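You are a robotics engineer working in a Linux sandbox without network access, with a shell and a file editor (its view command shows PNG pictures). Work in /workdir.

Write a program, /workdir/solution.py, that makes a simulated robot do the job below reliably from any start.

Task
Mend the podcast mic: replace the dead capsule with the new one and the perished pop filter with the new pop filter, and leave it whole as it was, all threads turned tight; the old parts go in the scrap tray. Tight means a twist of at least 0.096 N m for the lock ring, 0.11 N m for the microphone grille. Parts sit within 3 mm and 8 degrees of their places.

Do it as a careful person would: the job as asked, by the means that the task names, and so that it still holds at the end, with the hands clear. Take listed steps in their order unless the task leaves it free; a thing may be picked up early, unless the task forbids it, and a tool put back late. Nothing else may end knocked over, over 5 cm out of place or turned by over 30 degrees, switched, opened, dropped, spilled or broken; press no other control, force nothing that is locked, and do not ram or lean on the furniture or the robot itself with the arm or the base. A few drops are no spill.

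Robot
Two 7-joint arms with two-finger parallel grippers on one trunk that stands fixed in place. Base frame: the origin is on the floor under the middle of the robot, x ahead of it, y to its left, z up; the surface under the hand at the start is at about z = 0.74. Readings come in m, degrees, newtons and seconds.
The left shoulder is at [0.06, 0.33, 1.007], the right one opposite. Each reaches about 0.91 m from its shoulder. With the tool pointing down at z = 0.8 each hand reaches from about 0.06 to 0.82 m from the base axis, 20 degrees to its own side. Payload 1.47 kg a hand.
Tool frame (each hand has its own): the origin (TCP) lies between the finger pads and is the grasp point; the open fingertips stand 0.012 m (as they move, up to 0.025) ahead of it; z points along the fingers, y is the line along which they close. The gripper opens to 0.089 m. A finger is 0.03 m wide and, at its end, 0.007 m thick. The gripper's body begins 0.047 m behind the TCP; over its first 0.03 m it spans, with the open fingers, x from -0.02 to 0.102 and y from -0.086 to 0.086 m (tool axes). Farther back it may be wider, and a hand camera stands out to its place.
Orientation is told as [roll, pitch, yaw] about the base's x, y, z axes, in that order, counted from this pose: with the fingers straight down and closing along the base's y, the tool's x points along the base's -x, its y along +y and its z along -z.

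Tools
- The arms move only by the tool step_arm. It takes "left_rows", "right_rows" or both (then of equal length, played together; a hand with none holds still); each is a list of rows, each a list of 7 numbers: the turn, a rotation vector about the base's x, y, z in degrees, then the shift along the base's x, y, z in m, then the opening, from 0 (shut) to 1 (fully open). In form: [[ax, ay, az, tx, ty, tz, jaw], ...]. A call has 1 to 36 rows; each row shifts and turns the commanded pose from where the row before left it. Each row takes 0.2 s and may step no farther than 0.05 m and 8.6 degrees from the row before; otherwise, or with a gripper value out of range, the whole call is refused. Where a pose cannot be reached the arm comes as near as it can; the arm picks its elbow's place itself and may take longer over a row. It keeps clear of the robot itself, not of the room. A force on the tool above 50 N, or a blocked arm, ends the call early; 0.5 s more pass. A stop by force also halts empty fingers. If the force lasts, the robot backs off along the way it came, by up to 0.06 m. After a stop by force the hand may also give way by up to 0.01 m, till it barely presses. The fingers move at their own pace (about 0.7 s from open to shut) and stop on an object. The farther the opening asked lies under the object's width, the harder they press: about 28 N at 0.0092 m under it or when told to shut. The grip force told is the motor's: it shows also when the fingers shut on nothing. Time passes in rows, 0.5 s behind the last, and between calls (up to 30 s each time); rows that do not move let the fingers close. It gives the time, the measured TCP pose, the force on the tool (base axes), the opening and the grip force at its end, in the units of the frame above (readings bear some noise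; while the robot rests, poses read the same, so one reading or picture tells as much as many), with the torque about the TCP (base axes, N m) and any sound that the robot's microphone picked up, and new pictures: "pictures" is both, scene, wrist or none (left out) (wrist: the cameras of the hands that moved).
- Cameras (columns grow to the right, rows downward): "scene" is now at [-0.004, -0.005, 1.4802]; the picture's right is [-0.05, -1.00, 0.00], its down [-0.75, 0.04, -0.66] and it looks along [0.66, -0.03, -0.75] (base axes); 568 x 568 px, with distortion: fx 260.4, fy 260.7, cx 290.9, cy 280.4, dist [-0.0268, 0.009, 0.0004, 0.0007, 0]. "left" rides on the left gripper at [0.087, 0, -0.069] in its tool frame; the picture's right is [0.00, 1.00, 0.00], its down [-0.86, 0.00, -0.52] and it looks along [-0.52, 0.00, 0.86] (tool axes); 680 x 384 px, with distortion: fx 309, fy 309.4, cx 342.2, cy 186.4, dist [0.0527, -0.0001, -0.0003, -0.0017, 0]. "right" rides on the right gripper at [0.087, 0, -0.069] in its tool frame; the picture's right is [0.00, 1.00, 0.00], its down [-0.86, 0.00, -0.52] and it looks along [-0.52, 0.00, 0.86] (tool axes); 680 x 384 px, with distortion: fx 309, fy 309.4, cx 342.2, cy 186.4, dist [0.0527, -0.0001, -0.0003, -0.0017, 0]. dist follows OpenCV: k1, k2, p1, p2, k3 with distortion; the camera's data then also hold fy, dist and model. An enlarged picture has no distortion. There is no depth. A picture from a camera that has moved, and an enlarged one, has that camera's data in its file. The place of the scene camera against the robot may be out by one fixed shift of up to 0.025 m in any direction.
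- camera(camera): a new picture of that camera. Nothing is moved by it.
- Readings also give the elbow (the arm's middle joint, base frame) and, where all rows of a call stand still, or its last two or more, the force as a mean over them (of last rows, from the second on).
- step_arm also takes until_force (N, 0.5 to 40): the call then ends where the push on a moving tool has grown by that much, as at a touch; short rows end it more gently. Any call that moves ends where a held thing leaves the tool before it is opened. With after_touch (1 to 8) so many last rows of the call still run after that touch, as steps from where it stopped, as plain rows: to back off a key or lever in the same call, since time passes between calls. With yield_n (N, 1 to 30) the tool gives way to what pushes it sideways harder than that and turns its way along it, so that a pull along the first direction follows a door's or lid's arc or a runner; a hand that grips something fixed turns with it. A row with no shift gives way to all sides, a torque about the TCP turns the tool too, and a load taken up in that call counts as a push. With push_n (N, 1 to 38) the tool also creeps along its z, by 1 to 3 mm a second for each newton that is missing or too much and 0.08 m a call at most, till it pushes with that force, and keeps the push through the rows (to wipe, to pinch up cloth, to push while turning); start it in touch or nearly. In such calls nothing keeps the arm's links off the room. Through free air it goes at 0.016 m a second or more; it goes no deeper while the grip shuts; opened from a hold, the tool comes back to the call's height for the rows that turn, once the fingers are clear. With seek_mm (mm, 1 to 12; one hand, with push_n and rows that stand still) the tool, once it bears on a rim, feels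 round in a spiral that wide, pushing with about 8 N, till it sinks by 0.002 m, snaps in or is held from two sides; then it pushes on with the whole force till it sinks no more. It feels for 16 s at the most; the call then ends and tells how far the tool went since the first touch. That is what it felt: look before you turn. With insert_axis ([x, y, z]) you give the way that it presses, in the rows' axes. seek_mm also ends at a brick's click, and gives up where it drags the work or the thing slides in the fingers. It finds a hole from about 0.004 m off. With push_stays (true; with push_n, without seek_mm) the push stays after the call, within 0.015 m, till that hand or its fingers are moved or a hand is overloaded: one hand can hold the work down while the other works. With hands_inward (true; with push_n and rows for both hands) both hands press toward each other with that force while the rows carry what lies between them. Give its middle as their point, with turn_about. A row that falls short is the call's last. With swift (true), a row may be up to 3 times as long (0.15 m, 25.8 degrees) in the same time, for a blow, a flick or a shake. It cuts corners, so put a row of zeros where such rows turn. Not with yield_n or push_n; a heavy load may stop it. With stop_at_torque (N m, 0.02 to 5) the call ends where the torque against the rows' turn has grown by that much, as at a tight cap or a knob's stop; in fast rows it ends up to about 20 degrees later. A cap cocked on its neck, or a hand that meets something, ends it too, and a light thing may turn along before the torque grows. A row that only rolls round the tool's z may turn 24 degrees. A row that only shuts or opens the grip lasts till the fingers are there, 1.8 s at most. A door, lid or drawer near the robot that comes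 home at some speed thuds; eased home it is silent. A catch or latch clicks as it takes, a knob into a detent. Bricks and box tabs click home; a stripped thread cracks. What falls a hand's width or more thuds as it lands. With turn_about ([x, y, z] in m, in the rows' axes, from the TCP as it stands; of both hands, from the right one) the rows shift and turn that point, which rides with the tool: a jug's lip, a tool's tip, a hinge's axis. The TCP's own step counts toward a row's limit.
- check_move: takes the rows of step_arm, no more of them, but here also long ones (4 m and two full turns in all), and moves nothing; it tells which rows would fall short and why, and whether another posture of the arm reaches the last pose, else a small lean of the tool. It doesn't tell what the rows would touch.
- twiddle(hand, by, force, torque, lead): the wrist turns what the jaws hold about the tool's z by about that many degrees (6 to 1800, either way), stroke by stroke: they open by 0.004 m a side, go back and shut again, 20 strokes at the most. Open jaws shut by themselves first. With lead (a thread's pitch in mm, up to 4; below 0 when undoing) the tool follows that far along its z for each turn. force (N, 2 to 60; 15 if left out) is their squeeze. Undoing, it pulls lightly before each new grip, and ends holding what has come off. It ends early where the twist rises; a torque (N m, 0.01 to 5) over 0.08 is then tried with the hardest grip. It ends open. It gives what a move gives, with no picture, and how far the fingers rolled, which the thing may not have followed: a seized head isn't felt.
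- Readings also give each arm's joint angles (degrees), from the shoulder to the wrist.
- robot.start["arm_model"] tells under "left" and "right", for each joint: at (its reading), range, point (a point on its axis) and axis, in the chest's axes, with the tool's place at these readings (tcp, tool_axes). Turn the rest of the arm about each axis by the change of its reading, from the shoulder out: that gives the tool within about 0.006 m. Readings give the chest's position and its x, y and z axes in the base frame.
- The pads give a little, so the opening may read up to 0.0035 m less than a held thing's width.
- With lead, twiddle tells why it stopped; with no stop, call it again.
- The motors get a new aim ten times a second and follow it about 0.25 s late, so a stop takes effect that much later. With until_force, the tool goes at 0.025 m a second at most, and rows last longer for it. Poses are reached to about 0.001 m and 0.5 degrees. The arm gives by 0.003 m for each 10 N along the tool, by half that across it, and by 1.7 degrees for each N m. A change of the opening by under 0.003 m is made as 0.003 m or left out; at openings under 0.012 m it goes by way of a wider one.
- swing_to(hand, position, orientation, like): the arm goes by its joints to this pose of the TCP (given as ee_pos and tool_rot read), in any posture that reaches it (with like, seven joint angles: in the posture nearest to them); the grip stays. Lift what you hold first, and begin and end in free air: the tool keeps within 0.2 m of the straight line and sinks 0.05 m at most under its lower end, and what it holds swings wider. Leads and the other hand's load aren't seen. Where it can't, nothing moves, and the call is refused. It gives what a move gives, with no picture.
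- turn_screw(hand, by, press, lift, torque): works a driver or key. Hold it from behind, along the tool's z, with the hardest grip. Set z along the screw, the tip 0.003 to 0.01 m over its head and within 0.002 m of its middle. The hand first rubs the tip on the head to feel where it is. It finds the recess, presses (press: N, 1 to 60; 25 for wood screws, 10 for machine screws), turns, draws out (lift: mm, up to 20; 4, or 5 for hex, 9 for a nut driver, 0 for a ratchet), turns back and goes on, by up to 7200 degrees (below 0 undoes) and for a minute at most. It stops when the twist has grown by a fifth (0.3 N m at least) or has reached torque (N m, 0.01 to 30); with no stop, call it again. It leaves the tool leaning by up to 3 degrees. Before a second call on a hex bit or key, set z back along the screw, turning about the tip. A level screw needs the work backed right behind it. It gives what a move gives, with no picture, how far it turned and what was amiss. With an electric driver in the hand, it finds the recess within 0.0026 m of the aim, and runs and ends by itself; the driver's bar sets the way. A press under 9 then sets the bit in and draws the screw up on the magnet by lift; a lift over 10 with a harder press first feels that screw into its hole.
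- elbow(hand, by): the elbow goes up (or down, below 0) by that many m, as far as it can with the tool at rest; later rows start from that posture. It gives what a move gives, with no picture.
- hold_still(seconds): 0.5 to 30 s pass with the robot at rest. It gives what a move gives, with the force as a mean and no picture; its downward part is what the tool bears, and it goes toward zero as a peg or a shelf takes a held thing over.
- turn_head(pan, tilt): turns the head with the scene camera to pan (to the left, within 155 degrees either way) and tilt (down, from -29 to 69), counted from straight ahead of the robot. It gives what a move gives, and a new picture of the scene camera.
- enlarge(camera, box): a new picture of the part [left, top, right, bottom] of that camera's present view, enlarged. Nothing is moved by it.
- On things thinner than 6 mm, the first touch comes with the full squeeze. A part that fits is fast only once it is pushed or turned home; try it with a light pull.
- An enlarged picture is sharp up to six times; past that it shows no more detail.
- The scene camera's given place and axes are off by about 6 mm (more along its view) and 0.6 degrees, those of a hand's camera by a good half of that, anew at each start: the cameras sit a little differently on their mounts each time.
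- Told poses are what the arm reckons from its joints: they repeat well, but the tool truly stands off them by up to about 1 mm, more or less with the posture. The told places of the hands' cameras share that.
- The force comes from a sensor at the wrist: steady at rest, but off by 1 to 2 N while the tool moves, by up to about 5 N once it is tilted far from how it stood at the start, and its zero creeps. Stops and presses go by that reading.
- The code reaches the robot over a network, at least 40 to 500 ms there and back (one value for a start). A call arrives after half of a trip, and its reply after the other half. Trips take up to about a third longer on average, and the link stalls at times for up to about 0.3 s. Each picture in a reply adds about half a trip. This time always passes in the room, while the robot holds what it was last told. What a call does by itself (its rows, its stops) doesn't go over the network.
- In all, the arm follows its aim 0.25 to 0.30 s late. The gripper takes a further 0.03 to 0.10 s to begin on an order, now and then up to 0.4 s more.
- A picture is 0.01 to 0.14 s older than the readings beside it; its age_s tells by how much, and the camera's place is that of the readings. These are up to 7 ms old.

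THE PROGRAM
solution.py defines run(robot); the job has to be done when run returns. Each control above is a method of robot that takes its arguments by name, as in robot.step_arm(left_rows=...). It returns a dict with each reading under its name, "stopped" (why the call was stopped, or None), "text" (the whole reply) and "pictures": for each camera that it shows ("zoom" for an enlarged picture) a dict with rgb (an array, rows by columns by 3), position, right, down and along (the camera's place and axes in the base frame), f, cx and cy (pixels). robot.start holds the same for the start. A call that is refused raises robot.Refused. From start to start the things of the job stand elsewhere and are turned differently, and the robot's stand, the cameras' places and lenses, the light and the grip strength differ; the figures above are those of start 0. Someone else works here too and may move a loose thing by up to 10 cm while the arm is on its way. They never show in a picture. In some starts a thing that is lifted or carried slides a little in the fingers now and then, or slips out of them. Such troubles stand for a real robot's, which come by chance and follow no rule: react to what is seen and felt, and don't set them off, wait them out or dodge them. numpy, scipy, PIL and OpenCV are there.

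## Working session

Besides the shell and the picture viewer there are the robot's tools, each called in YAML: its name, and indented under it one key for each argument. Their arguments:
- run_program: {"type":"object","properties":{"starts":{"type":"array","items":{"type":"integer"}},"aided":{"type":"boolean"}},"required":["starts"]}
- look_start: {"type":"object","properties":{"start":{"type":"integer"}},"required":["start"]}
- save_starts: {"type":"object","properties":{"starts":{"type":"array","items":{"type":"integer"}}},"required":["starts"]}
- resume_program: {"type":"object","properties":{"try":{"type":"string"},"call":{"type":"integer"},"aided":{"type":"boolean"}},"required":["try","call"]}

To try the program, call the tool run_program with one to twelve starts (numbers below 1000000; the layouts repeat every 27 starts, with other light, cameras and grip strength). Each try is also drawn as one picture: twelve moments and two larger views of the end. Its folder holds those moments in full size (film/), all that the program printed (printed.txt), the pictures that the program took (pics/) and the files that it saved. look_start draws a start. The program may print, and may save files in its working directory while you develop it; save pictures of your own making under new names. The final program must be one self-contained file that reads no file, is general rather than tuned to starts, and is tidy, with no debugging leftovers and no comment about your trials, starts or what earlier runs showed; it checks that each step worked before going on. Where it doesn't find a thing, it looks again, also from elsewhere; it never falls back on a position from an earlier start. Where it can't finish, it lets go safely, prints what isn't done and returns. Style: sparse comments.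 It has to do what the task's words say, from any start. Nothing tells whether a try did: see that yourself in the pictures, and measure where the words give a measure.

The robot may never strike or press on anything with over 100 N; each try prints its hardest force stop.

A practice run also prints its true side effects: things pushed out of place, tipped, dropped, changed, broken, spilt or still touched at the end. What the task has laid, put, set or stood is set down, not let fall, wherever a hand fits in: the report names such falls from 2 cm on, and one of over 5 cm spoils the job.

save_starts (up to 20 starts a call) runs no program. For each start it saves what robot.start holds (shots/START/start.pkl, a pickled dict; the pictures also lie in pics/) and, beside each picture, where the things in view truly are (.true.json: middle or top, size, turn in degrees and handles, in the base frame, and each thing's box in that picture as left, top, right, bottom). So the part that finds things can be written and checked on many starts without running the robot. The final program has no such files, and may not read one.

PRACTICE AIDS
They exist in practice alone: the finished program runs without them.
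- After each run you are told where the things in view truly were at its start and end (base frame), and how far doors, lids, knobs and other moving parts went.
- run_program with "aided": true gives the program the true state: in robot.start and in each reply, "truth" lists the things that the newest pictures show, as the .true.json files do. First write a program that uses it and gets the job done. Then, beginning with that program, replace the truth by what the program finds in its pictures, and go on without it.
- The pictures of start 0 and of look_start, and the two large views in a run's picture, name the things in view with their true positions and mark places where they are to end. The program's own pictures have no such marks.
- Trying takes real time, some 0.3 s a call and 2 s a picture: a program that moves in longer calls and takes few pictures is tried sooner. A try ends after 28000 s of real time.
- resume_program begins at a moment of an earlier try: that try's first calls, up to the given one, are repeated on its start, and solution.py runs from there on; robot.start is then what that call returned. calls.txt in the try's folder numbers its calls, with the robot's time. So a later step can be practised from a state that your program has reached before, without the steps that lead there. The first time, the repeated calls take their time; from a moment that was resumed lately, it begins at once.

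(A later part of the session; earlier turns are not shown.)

```bash
cd /workdir/dev; cat p2_vision.py
```

```text
class Shape:
    """A round body, given by its cross-section: (radius, height) in mm, anticlockwise."""

    CELL = 0.00025

    def __init__(self, *corners, blur=0.0002, lying=90):
        self.corners = np.array(corners, float) / 1000
        self.radius, self.height = self.corners.max(0)
        self.blur, self.lying = blur, lying
        sides = np.roll(self.corners, -1, 0) - self.corners
        self.normals = sides[:, ::-1] * [1, -1] / np.linalg.norm(sides, axis=1, keepdims=True)
        section = np.zeros((int(self.height / self.CELL) + 4, int(self.radius / self.CELL) + 4), np.uint8)
        cv2.fillPoly(section, [np.round(self.corners / self.CELL).astype(np.int32) + [0, 1]], 1)
        self.section = cv2.erode(section, np.ones((3, 3), np.uint8)) > 0

    def holds(self, points):
        """Which points, given in the body's own axes, lie inside it."""
        rows, columns = self.section.shape
        r = np.round(np.hypot(points[..., 0], points[..., 1]) / self.CELL).astype(int)
        z = np.round(points[..., 2] / self.CELL).astype(int) + 1
        return self.section[np.clip(z, 0, rows - 1), np.minimum(r, columns - 1)]

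    def edges(self, eye, spacing):
        """Points and tangents of the rims and outlines that face the eye."""
        points, tangents = [], []
        distance, facing = np.hypot(*eye[:2]), np.arctan2(eye[1], eye[0])
        for i, (r, z) in enumerate(self.corners):
            before, after = self.normals[i - 1], self.normals[i]
            r2, z2 = self.corners[(i + 1) % len(self.corners)]
            if r > 0:
                angles = np.arange(0, 2 * np.pi, spacing / r)
                seen = [n[0] * (distance * np.cos(angles - facing) - r) + n[1] * (eye[2] - z) > 0
                        for n in (before, after)]
                crease = before @ after < (0.8 if max(abs(before[0]), abs(after[0])) > 0.97 else 0.5)
                angles = angles[seen[0] | seen[1] if crease else seen[0] ^ seen[1]]
                points += [(r * np.cos(a), r * np.sin(a), z) for a in angles]
                tangents += [(-np.sin(a), np.cos(a), 0) for a in angles]
            grazing = (r - after[1] * (eye[2] - z) / after[0]) / distance if after[0] > 0.05 else 2
            if abs(grazing) < 1 and r + r2 > 0:
                count = int(np.hypot(r2 - r, z2 - z) / spacing + 0.5)
                for a in facing + np.arccos(grazing) * np.array([1, -1]):
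                    first, last = at(r * heading(np.degrees(a)), z), at(r2 * heading(np.degrees(a)), z2)
                    points += [first + (k + 0.5) / count * (last - first) for k in range(count)]
                    tangents += [(last - first) / norm(last - first)] * count
        return np.array(points), np.array(tangents)


@dataclass
class Body:
    """A shape at a place: the middle of its underside and the direction of its axis."""
    shape: Shape
    foot: np.ndarray
    axis: np.ndarray = None

    def __post_init__(self):
        self.axis = UP if self.axis is None else self.axis / norm(self.axis)
        across = np.cross(self.axis, [0.6, 0.8, 0.0] if abs(self.axis[2]) > 0.3 else UP)
        across /= norm(across)
        self.axes = np.column_stack([across, np.cross(self.axis, across), self.axis])

    @property
    def middle(self):
        return self.foot + self.axis * self.shape.height / 2

    @property
    def tilt(self):
        return float(np.degrees(np.arccos(np.clip(self.axis[2], -1, 1))))

    @property
    def bottom(self):
        return self.skin()[:, 2].min()

    @property
    def posture(self):
        return "upright" if self.tilt < 45 else "lying" if self.tilt < 135 else "flipped"

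    def holds(self, points):
        return self.shape.holds((points - self.foot) @ self.axes)

    def distance(self, points):
        """From the nearest of the points to the cylinder round it."""
        x, y, z = ((points - self.middle) @ self.axes).T
        beyond = np.maximum([np.hypot(x, y) - self.shape.radius, np.abs(z) - self.shape.height / 2], 0)
        return float(np.hypot(*beyond).min())

    def skin(self, grown=0.0, shares=(0.0,)):
        """Points all round it: on its rims, or at these shares of the way from each rim to the next."""
        corners, angles = self.shape.corners, np.linspace(0, 2 * np.pi, 16, endpoint=False)
        sides = np.roll(corners, -1, 0) - corners
        wide = (np.linalg.norm(sides, axis=1) > 0.0025) | (shares == (0.0,))
        r, z = np.concatenate([(corners + s * sides + grown * self.shape.normals)[wide] for s in shares]).T
        local = np.stack([np.outer(r, np.cos(angles)), np.outer(r, np.sin(angles)), np.outer(z, np.ones(16))], -1)
        return self.foot + local.reshape(-1, 3) @ self.axes.T

    def shifted(self, shift):
        return Body(self.shape, self.foot + shift, self.axis)


def at_rest(shape, xy, level, axis=UP):
    """A body with its middle over xy, in the posture of rest that is nearest to this axis."""
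    tilt = np.radians(min((0, shape.lying, 180), key=lambda tilt: abs(np.cos(np.radians(tilt)) - axis[2])))
    body = Body(shape, np.zeros(3), np.sin(tilt) * heading(bearing(axis)) + np.cos(tilt) * UP)
    return body.shifted(at(xy[:2] - body.middle[:2], level - body.bottom))


class View:
    """A hand camera's picture, freed of distortion, with the camera's corrected place."""

    def __init__(self, picture, tcp, tool, gap, mount, correction):
        self.tcp, self.tool, self.gap, self.mount = tcp, tool, gap, mount
        self.focal = np.array([picture["f"], picture.get("fy", picture["f"])])
        self.centre = np.array([picture["cx"], picture["cy"]])
        self.rgb = np.ascontiguousarray(picture["rgb"])
        if picture.get("dist") is not None:
            lens = np.array([[self.focal[0], 0, self.centre[0]], [0, self.focal[1], self.centre[1]], [0, 0, 1]])
            maps = cv2.initUndistortRectifyMap(lens, np.array(picture["dist"], float), None, lens,
                                               self.rgb.shape[1::-1], cv2.CV_32FC1)
            self.rgb = cv2.remap(self.rgb, *maps, cv2.INTER_LINEAR, borderMode=cv2.BORDER_REPLICATE)
        self.log = np.log(self.rgb.astype(np.float32) + BLACK)
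        red, green, blue = np.moveaxis(cv2.GaussianBlur(self.log, (0, 0), 1.0), -1, 0)
        fine, coarse = (cv2.GaussianBlur(self.log.mean(2), (0, 0), sigma) for sigma in (0.7, 3))
        grain = cv2.GaussianBlur(np.abs(fine - coarse), (0, 0), 6)
        self.colours = np.dstack([red - green, blue - green, (red + green + blue) / 3, grain])
        self.slopes = {}
        self.correct(correction)

    def correct(self, correction):
        place, axes = self.mount
        self.eye = self.tcp + self.tool @ (place + correction[:3])
        self.axes = self.tool @ Rotation.from_rotvec(correction[3:]).as_matrix() @ axes

    def project(self, points):
        local = (points - self.eye) @ self.axes
        return local[..., :2] / np.maximum(local[..., 2:], 1e-3) * self.focal + self.centre

    def scale(self, point):
        """Pixels per metre at a point."""
        return self.focal[0] / max((point - self.eye) @ self.axes[:, 2], 1e-3)

    def inside(self, pixels, margin=3):
        return np.all((pixels >= margin) & (pixels < np.array(self.rgb.shape[1::-1]) - margin), -1)

    def sample(self, points, hiding=()):
        """Colour and grain at the points; not a number where the fingers or these bodies are in front."""
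        hidden = np.zeros(self.rgb.shape[:2], np.uint8)
        fingers = [self.tcp + finger_points(self.gap, side) @ self.tool.T for side in (-1, 1)]
        for skin in fingers + [body.skin(0.003) for body in hiding]:
            skin = skin[(skin - self.eye) @ self.axes[:, 2] > 0.02]
            if len(skin) > 2:
                cv2.fillConvexPoly(hidden, cv2.convexHull(self.project(skin).astype(np.int32)), 1)
        pixels = np.round(self.project(points))
        inside = self.inside(pixels)
        column, row = np.moveaxis(pixels * inside[..., None], -1, 0).astype(int)
        seen = inside & (cv2.dilate(hidden, np.ones((7, 7), np.uint8))[row, column] == 0)
        return np.where(seen[..., None], self.colours[row, column], np.nan)

    def colours_of(self, body, others=()):
        points = body.skin(0.0002, (0.25, 0.5, 0.75))
        colours = self.sample(points[self.clear(points, [body, *others])])
        return colours[~np.isnan(colours[:, 0])]

    def in_fingers(self, points):
        x, y, z = np.moveaxis((points - self.tcp) @ self.tool, -1, 0)
        behind_tip = fingertip(self.gap) + 0.001 - z
        outside = np.abs(y) - self.gap / 2
        return ((behind_tip > 0) & (np.abs(x) < 0.0165 + 0.03 * (behind_tip > 0.055))
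                & (outside > -0.0006) & (outside < 0.009 + 0.45 * behind_tip))

    def clear(self, points, bodies):
        """Which points are hidden neither by the bodies nor by the fingers."""
        rays = self.eye - points
        lengths = np.linalg.norm(rays, axis=1, keepdims=True)
        steps = np.r_[np.arange(0.0005, 0.02, 0.0007), np.arange(0.02, lengths.max() - 0.05, 0.0025)]
        way = points[:, None] + (rays / lengths)[:, None] * steps[:, None]
        hidden = self.in_fingers(way)
        for body in bodies:
            if body.distance(way[::8, ::4].reshape(-1, 3)) < 0.015:
                hidden |= body.holds(way)
        return ~hidden.any(1) & self.inside(self.project(points))

    def edges(self, body, others=()):
        """The body's visible edge points, and their normals in the picture."""
        points, tangents = body.shape.edges((self.eye - body.foot) @ body.axes, body.shape.radius / 14)
        points, tangents = body.foot + points @ body.axes.T, tangents @ body.axes.T
        seen = self.clear(points, [body, *others])
        along = self.project(points[seen] + tangents[seen] * 1e-4) - self.project(points[seen])
        return points[seen], along[:, ::-1] * [1, -1] / (np.linalg.norm(along, axis=1, keepdims=True) + 1e-12)

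    def slope(self, sigma, meshed):
        """The picture's colour gradients at one sharpness; for meshed things also those of its grain."""
        if (sigma, meshed) not in self.slopes:
            brightness = self.log.mean(2, keepdims=True)
            layers = [0.7 * brightness, 1.5 * (self.log - brightness)]
            if meshed:
                layers.append(3 * np.abs(brightness - cv2.GaussianBlur(brightness, (0, 0), sigma)[..., None]))
            smooth = cv2.GaussianBlur(np.concatenate(layers, 2), (0, 0), sigma)
            down, right = np.gradient(smooth * 2.5 * sigma, axis=(0, 1))
            products = [right * right, 2 * right * down, down * down]
            self.slopes[sigma, meshed] = np.dstack([p.sum(2) for p in products])
        return self.slopes[sigma, meshed]

    def contrast(self, body, pixels, normals, blur=0.0):
        """How strong an edge with these normals is at these pixels (edge points by places)."""
        sigma = max(1.0, round(2 * max(blur, body.shape.blur) * self.scale(body.middle)) / 2)
        slope = self.slope(sigma, body.shape.blur > 0.0005)
        found = cv2.remap(slope, *np.moveaxis(pixels.astype(np.float32), -1, 0), cv2.INTER_LINEAR)
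        nx, ny = normals.T[..., None]
        return np.sqrt(np.maximum(found[..., 0] * nx * nx + found[..., 1] * nx * ny + found[..., 2] * ny * ny, 0))

    def match(self, body, others, reach):
        """For each edge point, the nearest clear edge of the picture across it."""
        points, normals = self.edges(body, others)
        if len(points) < 12:
            return points[:0], normals[:0], np.zeros(0), np.zeros(0)
        scale = self.scale(body.middle)
        count = int(max(reach * scale, 2.5) * 2) + 1
        offsets = np.arange(-count, count + 1) / 2
        pixels = self.project(points)
        strength = self.contrast(body, pixels[:, None] + normals[:, None] * offsets[:, None], normals)
        left, middle, right = strength[:, :-2], strength[:, 1:-1], strength[:, 2:]
        nearness = np.exp(-2 * (offsets[1:-1] / offsets[-1]) ** 2)
        peaks = np.sqrt(middle) * nearness * ((middle > left) & (middle >= right))
        best = np.arange(len(points)), peaks.argmax(1)
        bend = np.minimum(left[best] - 2 * middle[best] + right[best], -1e-6)
        offset = offsets[1:-1][best[1]] + np.clip((left[best] - right[best]) / bend / 4, -0.25, 0.25)
        weight = np.clip((middle[best] - 0.02) / 0.1, 0, 1) * (peaks[best] > 0)
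        return points, normals, (pixels * normals).sum(1) + offset, weight

    def misfit(self, points, normals, target):
        """Distances from the matched edges, in metres at the points."""
        depth = (points - self.eye) @ self.axes[:, 2]
        return ((self.project(points) * normals).sum(1) - target) * depth / self.focal[0]

    def search(self, body, ways, reach, others=(), count=1):
        """The places, shifted along the ways, where the body's edges fall best on the picture's."""
        points, normals = self.edges(body, others)
        if len(points) < 12:
            return [body]
        half = int(min(reach / 0.0005, 10 if len(ways) > 2 else 25))
        steps = np.linspace(-reach, reach, 2 * half + 1)
        shifts = np.stack(np.meshgrid(*[steps] * len(ways)), -1).reshape(-1, len(ways)) @ np.array(ways)
        strength = self.contrast(body, self.project(points[:, None] + shifts), normals, 0.35 * reach / half)
        score = np.minimum(strength, 0.25).mean(0)
        found = []
        while len(found) < count and score.max() > 0:
            best = shifts[score.argmax()]
            found.append(body.shifted(best))
            score[np.linalg.norm(shifts - best, axis=1) < max(0.003, 3 * reach / half)] = 0
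        return found or [body]

    def locate(self, body, ways, reach, others=(), also=(), tilts=(), count=3):
        """The best fit within reach along the ways; it may also shift along `also` and tilt."""
        fits = [self.fit(b, [*ways, *also], tilts, others) for b in [body] + self.search(body, ways, reach, others, count)]
        return max(fits, key=lambda fit: fit[1] - 2 * norm(fit[0].foot - body.foot))

    def evidence(self, body, others=(), blur=0.0):
        """How much the picture's edges stand out along the body's own, less what chance would give."""
        points, normals = self.edges(body, others)
        if len(points) < 12:
            return -np.inf, 0.0
        blur = max(blur, body.shape.blur)
        step = max(1.0, blur * self.scale(body.middle))
        offsets = step * (np.array([[-5], [0], [5]]) + [-1, 0, 1]).reshape(-1, 1)
        strength = self.contrast(body, self.project(points)[:, None] + normals[:, None] * offsets, normals, blur)
        before, on, after = strength.reshape(-1, 3, 3).max(2).T
        beside = np.sqrt(before * after)
        share = float(np.mean((on - beside) / (on + beside + 0.03)))
        return (share - 0.1) * len(points) ** 0.5, share

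    def recognise(self, body, reach, others=()):
        """In which posture of rest, and where within reach, a body of this shape explains the picture best."""
        axes = [UP, -UP] + [heading(angle) for angle in range(0, 360, 12)]
        found = [self.search(at_rest(body.shape, body.middle, body.bottom, axis), LEVEL, reach, others, 2)
                 for axis in axes]
        lying = sorted(sum(found[2:], []), key=lambda b: -self.evidence(b, others, 0.0008)[0])
        fits = [self.fit(b, LEVEL, [UP] * (b.posture == "lying"), others) for b in found[0] + found[1] + lying[:6]]
        return fits

    def fit(self, body, ways=(), tilts=(), others=()):
        """Refine a body's place along the ways and about the tilt axes; gives it and the share of edges found."""
        ways, tilts = np.reshape(ways, (-1, 3)), np.reshape(tilts, (-1, 3))
        for reach in (0.002, 0.0012, 0.0007):
            points, normals, target, weight = self.match(body, others, max(reach, 1.5 * body.shape.blur))
            if weight.sum() < 8:
                return body, 0.0

            def moved(p, what):
                turn = Rotation.from_rotvec(p[len(ways):] @ tilts / body.shape.radius / 1000)
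                return body.middle + turn.apply(what - body.middle) + p[:len(ways)] @ ways / 1000

            def residuals(p):
                return np.r_[self.misfit(moved(p, points), normals, target) * weight * 1000, 0.03 * p]

            p = least_squares(residuals, np.zeros(len(ways) + len(tilts)), loss="cauchy", f_scale=reach * 300).x
            near = np.exp(-(self.misfit(moved(p, points), normals, target) / (0.0004 + body.shape.blur)) ** 2)
            foot = moved(p, body.foot)
            body = Body(body.shape, foot, moved(p, body.foot + body.axis) - foot)
        return body, float(np.mean(near * np.minimum(2 * weight, 1)))


def calibrate(views, bodies, correction, trust=0.001):
    """The camera's mounting error, and the bodies' places anew, from views that show them."""
    for reach in (0.003, 0.002, 0.001, 0.0007):
        matches = []
        for view in views:
            view.correct(correction)
            for i, body in enumerate(bodies):
                others = [b for b in bodies if b is not body] + [Body(NECK, at(body.foot, TABLE))]
                matches.append((view, i, *view.match(body, others, reach)))

        def residuals(p):
            shifts = p[6:].reshape(-1, 2)
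            found = [p[:3] / 50, p[3:6] / 15, p[6:] * trust]
            for view, i, points, normals, target, weight in matches:
                view.correct(p[:6] / 1000)
                found.append(view.misfit(points + at(shifts[i] / 1000, 0), normals, target) * weight * 1000)
            return np.concatenate(found)

        first = np.r_[correction * 1000, np.zeros(2 * len(bodies))]
        solution = least_squares(residuals, first, loss="cauchy", f_scale=reach * 300)
        correction, shifts = solution.x[:6] / 1000, solution.x[6:].reshape(-1, 2) / 1000
        bodies = [Body(b.shape, b.foot + at(shift, 0)) for b, shift in zip(bodies, shifts)]
    return correction, bodies


def likeness(colours, wanted):
    """0 to 1: how like the wanted colour these are. Both count from the mat's colour."""
    hue = np.array(wanted[:2])
    along = colours[..., :2] @ hue / (hue @ hue)
    aside = np.linalg.norm(colours[..., :2] - along[..., None] * hue, axis=-1) / (0.05 + 0.2 * norm(hue))
    paler = np.maximum(1 - along, (along - 1) / 2) / 0.45
    return np.nan_to_num(np.exp(-(aside**2 + paler**2 + ((colours[..., 2] - wanted[2]) / 0.7) ** 2) ** 2 / 2))


def same_hue(colour, mat, wanted):
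    """Whether a colour as sampled, be it in deep shade, is the wanted one."""
    shade = (1 - BLACK / np.exp(mat[2])) / max(0.35, 1 - BLACK / np.exp(colour[2]))
    hue, wanted = shade * colour[:2] - mat[:2], np.array(wanted[:2])
    along = hue @ wanted / (wanted @ wanted)
    near = min(norm(hue - wanted), norm(colour[:2] - mat[:2] - wanted)) < 0.22
    return near or 0.25 < along < 2.5 and along * norm(wanted) > 0.82 * norm(hue)


def is_mat(colours):
    return (np.abs(colours[..., 0]) < 0.08) & (np.abs(colours[..., 1]) < 0.14) & (np.abs(colours[..., 2] + 0.2) < 0.8)


def is_shade(colours):
    return (np.abs(colours[..., 0]) < 0.2) & (np.abs(colours[..., 1]) < 0.2) & (colours[..., 2] < -0.7)


def mat_colour(views):
    """The commonest colour in the middle of the table."""
    colours = np.vstack([view.sample(grid_at(TABLE)[80:150:2, 60:-60:2]).reshape(-1, 4) for view in views])
    colours = colours[~np.isnan(colours[:, 0])]
    if len(colours) < 200:
        raise Trouble("the table is not in view")
    trials = colours[::len(colours) // 100]
    alike = np.all(np.abs(colours - trials[:, None]) < [0.04, 0.06, 0.4, 1], -1)
    return np.median(colours[alike[alike.sum(1).argmax()]], 0) * [1, 1, 1, 0]


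def grid_at(z):
    return np.dstack([GRID, np.full(GRID.shape[:2], z)])


def spots(view, mat, part, z, hiding=()):
    """Places on the level z that stand out in the part's colour and size, as (score, xy), best first."""
    like = likeness(view.sample(grid_at(z), hiding) - mat, part.colour).astype(np.float32)
    size = part.shape.radius / GRID_STEP
    score = cv2.GaussianBlur(like, (0, 0), 0.6 * size) - 1.3 * cv2.GaussianBlur(like, (0, 0), 2.5 * size)
    peaks = (score == ndimage.maximum_filter(score, int(3 * size))) & (score > 0.1)
    return sorted(zip(score[peaks], GRID[peaks]), key=lambda spot: -spot[0])


def tray_in(view, mat, hiding=()):
    """The scrap tray as (misfit, middle, direction of its long side), or None."""
    colours = view.sample(grid_at(TABLE + 0.018), hiding) - mat
    labels, count = ndimage.label(ndimage.binary_opening(likeness(colours, TRAY_COLOUR) > 0.2, iterations=2))
    found = []
    for label in range(1, count + 1):
        cells = GRID[labels == label].astype(np.float32)
        middle, sides, angle = cv2.minAreaRect(cells)
        misfit = norm(np.sort(sides)[::-1] - TRAY_SIZE) + 0.03 * (1 - len(cells) * GRID_STEP**2 / np.prod(TRAY_SIZE))
        if misfit < 0.04:
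            found.append((misfit, np.array(middle), heading(angle + 90 * (sides[1] > sides[0]))[:2]))
    return min(found, key=lambda tray: tray[0], default=None)
```

```bash
cd /workdir/dev; cat p3_hand.py
```

```text
class Hand:
    """One arm. It keeps track of the commanded pose, from which the rows are counted."""

    def __init__(self, robot, side):
        self.robot, self.side = robot, side
        self.sign = 1 if side == "left" else -1
        self.reply = {**robot.start, **robot.camera(camera=side)}
        self.lens = self.reply["pictures"][side]
        self.mount = ((self.lens["position"] - self.position) @ self.axes,
                      self.axes.T @ np.column_stack([self.lens[k] for k in ("right", "down", "along")]))
        self.opening = self.gap
        self.correction = np.zeros(6)
        self.mat = None
        self.load = self.held = self.slipped_at = None
        self.resting = False
        self.take_bearings()

    def read(self, name):
        return np.array(self.reply[f"{self.side}_{name}"], float)

    @property
    def position(self):
        return self.read("ee_pos")

    @property
    def axes(self):
        roll, pitch, yaw = self.read("tool_rot")
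        return tool_axes(yaw, -pitch, roll)

    @property
    def gap(self):
        return float(self.read("finger_gap"))

    def take_bearings(self):
        _, pitch, yaw = self.read("tool_rot")
        self.aim, self.aim_axes, self.readings = self.position, self.axes, 1
        self.yaw, self.lean = self.nearest_yaw(yaw, self.aim, 360), -float(np.round(pitch))

    def azimuth(self, point):
        return bearing(point[:2] - SHOULDER[self.side][:2])

    def yaw_at(self, point, turn=0.0):
        """The yaw that lies `turn` degrees (0 to 310) from the near end of the wrist's range."""
        return self.azimuth(point) + self.sign * (turn + 15)

    def nearest_yaw(self, yaw, point, period=180):
        first = self.yaw_at(point, -25)
        return first + self.sign * (self.sign * (yaw - first) % period)

    def spare_reach(self, point, yaw=0.0, lean=0.0):
        z = tool_axes(yaw, lean)[:, 2]
        to_flange = point - 0.247 * z - SHOULDER[self.side]
        along = to_flange @ z
        return 0.641 - np.hypot(along, np.sqrt((to_flange**2).sum(-1) - along**2) - 0.076)

    def within_reach(self, point, yaw=0.0, lean=0.0):
        while self.spare_reach(point, yaw, lean) < 0:
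            point = point - 0.004 * heading(self.azimuth(point))
        return point

    def take(self, part, body):
        """Note that the fingers hold this part, which is now there."""
        self.load, self.slipped_at = part, self.position
        self.held = Body(body.shape, (body.foot - self.position) @ self.axes, body.axis @ self.axes)

    def lose(self):
        part, self.load = self.load, None
        part.near = self.slipped_at[:2]
        raise Trouble(f"the {part.name} slipped out of the fingers")

    @property
    def carried(self):
        return Body(self.held.shape, self.position + self.axes @ self.held.foot, self.axes @ self.held.axis)

    @property
    def hang(self):
        """How far the fingers and what they hold reach below the TCP."""
        return max(0.025, self.position[2] - self.carried.bottom) if self.load else 0.025

    @property
    def setting_lean(self):
        """The lean at which the held part is upright, or else as much nearer to that as it can rest."""
        leans = wrapped(bearing(-self.held.axis[[2, 0]]) + np.array([0, 90, -90, 180]))
        lean = next(lean for lean in leans if BACK - 18 < lean < AHEAD + 8)
        return float(np.clip(5 * round(lean / 5), BACK, AHEAD))

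    @property
    def low(self):
        """The height of the TCP below which it might meet a part standing on the table."""
        return TABLE + GRILLE.height + 0.005 + self.hang

    def call(self, control, **arguments):
        self.reply = {**self.reply, **getattr(self.robot, control)(**arguments)}
        return self.reply["stopped"]

    def play(self, rows, **options):
        for first in range(0, len(rows), 36):
            part = [[float(v) for v in row] for row in rows[first:first + 36]]
            if self.call("step_arm", **{f"{self.side}_rows": part}, **options):
                break
        return self.reply["stopped"]

    def row(self, turn=(0, 0, 0), shift=(0, 0, 0)):
        return [*turn, *shift, min(1.0, max(0.0, self.opening / FULL_OPENING))]

    def turn_to(self, axes):
        turn = Rotation.from_matrix(axes @ self.aim_axes.T).as_rotvec(degrees=True)
        self.aim_axes = axes
        return turn

    def rows_to(self, point, yaw, lean, step, roll):
        only_roll = abs(lean) + abs(self.lean) < 0.01 and norm(point - self.aim) < 0.003
        angle = np.hypot(yaw - self.yaw, lean - self.lean)
        count = int(max(1, np.ceil(norm(point - self.aim) / step), np.ceil(angle / (roll if only_roll else 8))))
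        rows, origin = [], self.aim
        for share in np.arange(1, count + 1) / count:
            shift = np.round(origin + share * (point - origin) - self.aim, 4)  # rows count in tenths of a mm
            axes = tool_axes(self.yaw + share * (yaw - self.yaw), self.lean + share * (lean - self.lean))
            rows.append(self.row(self.turn_to(axes), shift))
            self.aim = self.aim + shift
        self.yaw, self.lean = yaw, lean
        return rows

    def trim(self):
        """Rows that take out what the orientation has drifted."""
        turn = self.turn_to(tool_axes(self.yaw, self.lean))
        count = int(np.ceil(norm(turn) / 8)) if norm(turn) > 0.005 else 0
        return [self.row(turn / max(count, 1))] * count

    def move(self, point=None, yaw=None, lean=None, step=0.035, roll=23.5, settle=0, **options):
        """Go straight to a pose; tells why it stopped, if it did."""
        pose = [now if new is None else new for new, now in ((point, self.aim), (yaw, self.yaw), (lean, self.lean))]
        for _ in range(6):
            stopped = self.play(self.trim() + self.rows_to(*pose, step, roll) + [self.row()] * settle, **options)
            if stopped or norm(self.position - self.aim) > 0.005:
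                self.restart()
            loosened = "left the tool" in str(stopped)  # a light grip can set this off and yet hold
            if loosened:
                self.slipped_at = self.position
            if self.load and not self.load.soft and self.gap < self.load.width - 0.004:
                self.lose()
            if not loosened:
                break
        return stopped

    def restart(self):
        """After a stop the rows count from where the tool is."""
        self.yaw += wrapped(self.read("tool_rot")[2] - self.yaw)
        self.aim, self.aim_axes, self.readings = self.position, self.axes, 0
        if abs(self.lean + self.read("tool_rot")[1]) > 6:
            self.lean = -float(self.read("tool_rot")[1])

    def go(self, goal=None, **how):
        """A move through free air that has to arrive."""
        goal = np.array(self.aim if goal is None else goal, float)
        stopped = self.move(goal, **how)
        if not stopped and norm(self.position - goal) > 0.005:
            stopped = self.move(goal, **how)
        if stopped or norm(self.position - goal) > 0.005:
            raise Trouble(f"the {self.side} hand did not get to {np.round(goal, 3)}")
        drift = Rotation.from_matrix(self.axes @ self.aim_axes.T).as_rotvec() * [1, 1, 0]
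        if norm(self.position - self.aim) > 0.0015 or norm(drift) > 0.009:
            self.readings = 0
        self.readings += 1
        gain = max(0.12, 1 / (self.readings + 0.3))
        self.aim = self.aim + gain * (self.position - self.aim)
        self.aim_axes = Rotation.from_rotvec(gain * drift).as_matrix() @ self.aim_axes

    def raise_elbow(self):
        """Rolling the wrist swings the elbow aside, in the end up to a joint's limit."""
        if abs((self.read("elbow") - SHOULDER[self.side]) @ heading(self.azimuth(self.aim) + 90)) > 0.08:
            self.call("elbow", hand=self.side, by=0.3)
            self.restart()

    def lower(self, z, force, xy=None):
        """Go down to z by feel; tells whether something was touched."""
        return bool(self.move(at(self.aim if xy is None else xy, z), step=0.005, until_force=force))

    def jaws(self, opening, settle=0):
        self.opening = opening
        self.play([self.row()] * (1 + settle))

    def view(self, picture):
        return View(self.reply["pictures"][picture], self.position, self.axes, self.gap, self.mount, self.correction)

    def look(self):
        self.call("camera", camera=self.side)
        return self.view(self.side)

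    def zoom(self, point, radius):
        """An enlarged picture of what lies within radius of a point."""
        lens = self.lens
        height, width = lens["rgb"].shape[:2]
        x, y, z = ((point - self.position) @ self.axes - self.mount[0] - self.correction[:3]) @ self.mount[1]
        middle = np.array([lens["cx"], lens["cy"]]) + lens["f"] * np.array([x, y]) / max(z, 0.03)
        half = np.clip(lens["f"] * radius / max(z, 0.03), 32, height / 2) * np.array([width / height, 1])
        middle = np.clip(middle, half, [width, height] - half)
        self.call("enlarge", camera=self.side, box=[int(v) for v in (*(middle - half), *(middle + half))])
        return self.view("zoom")
```

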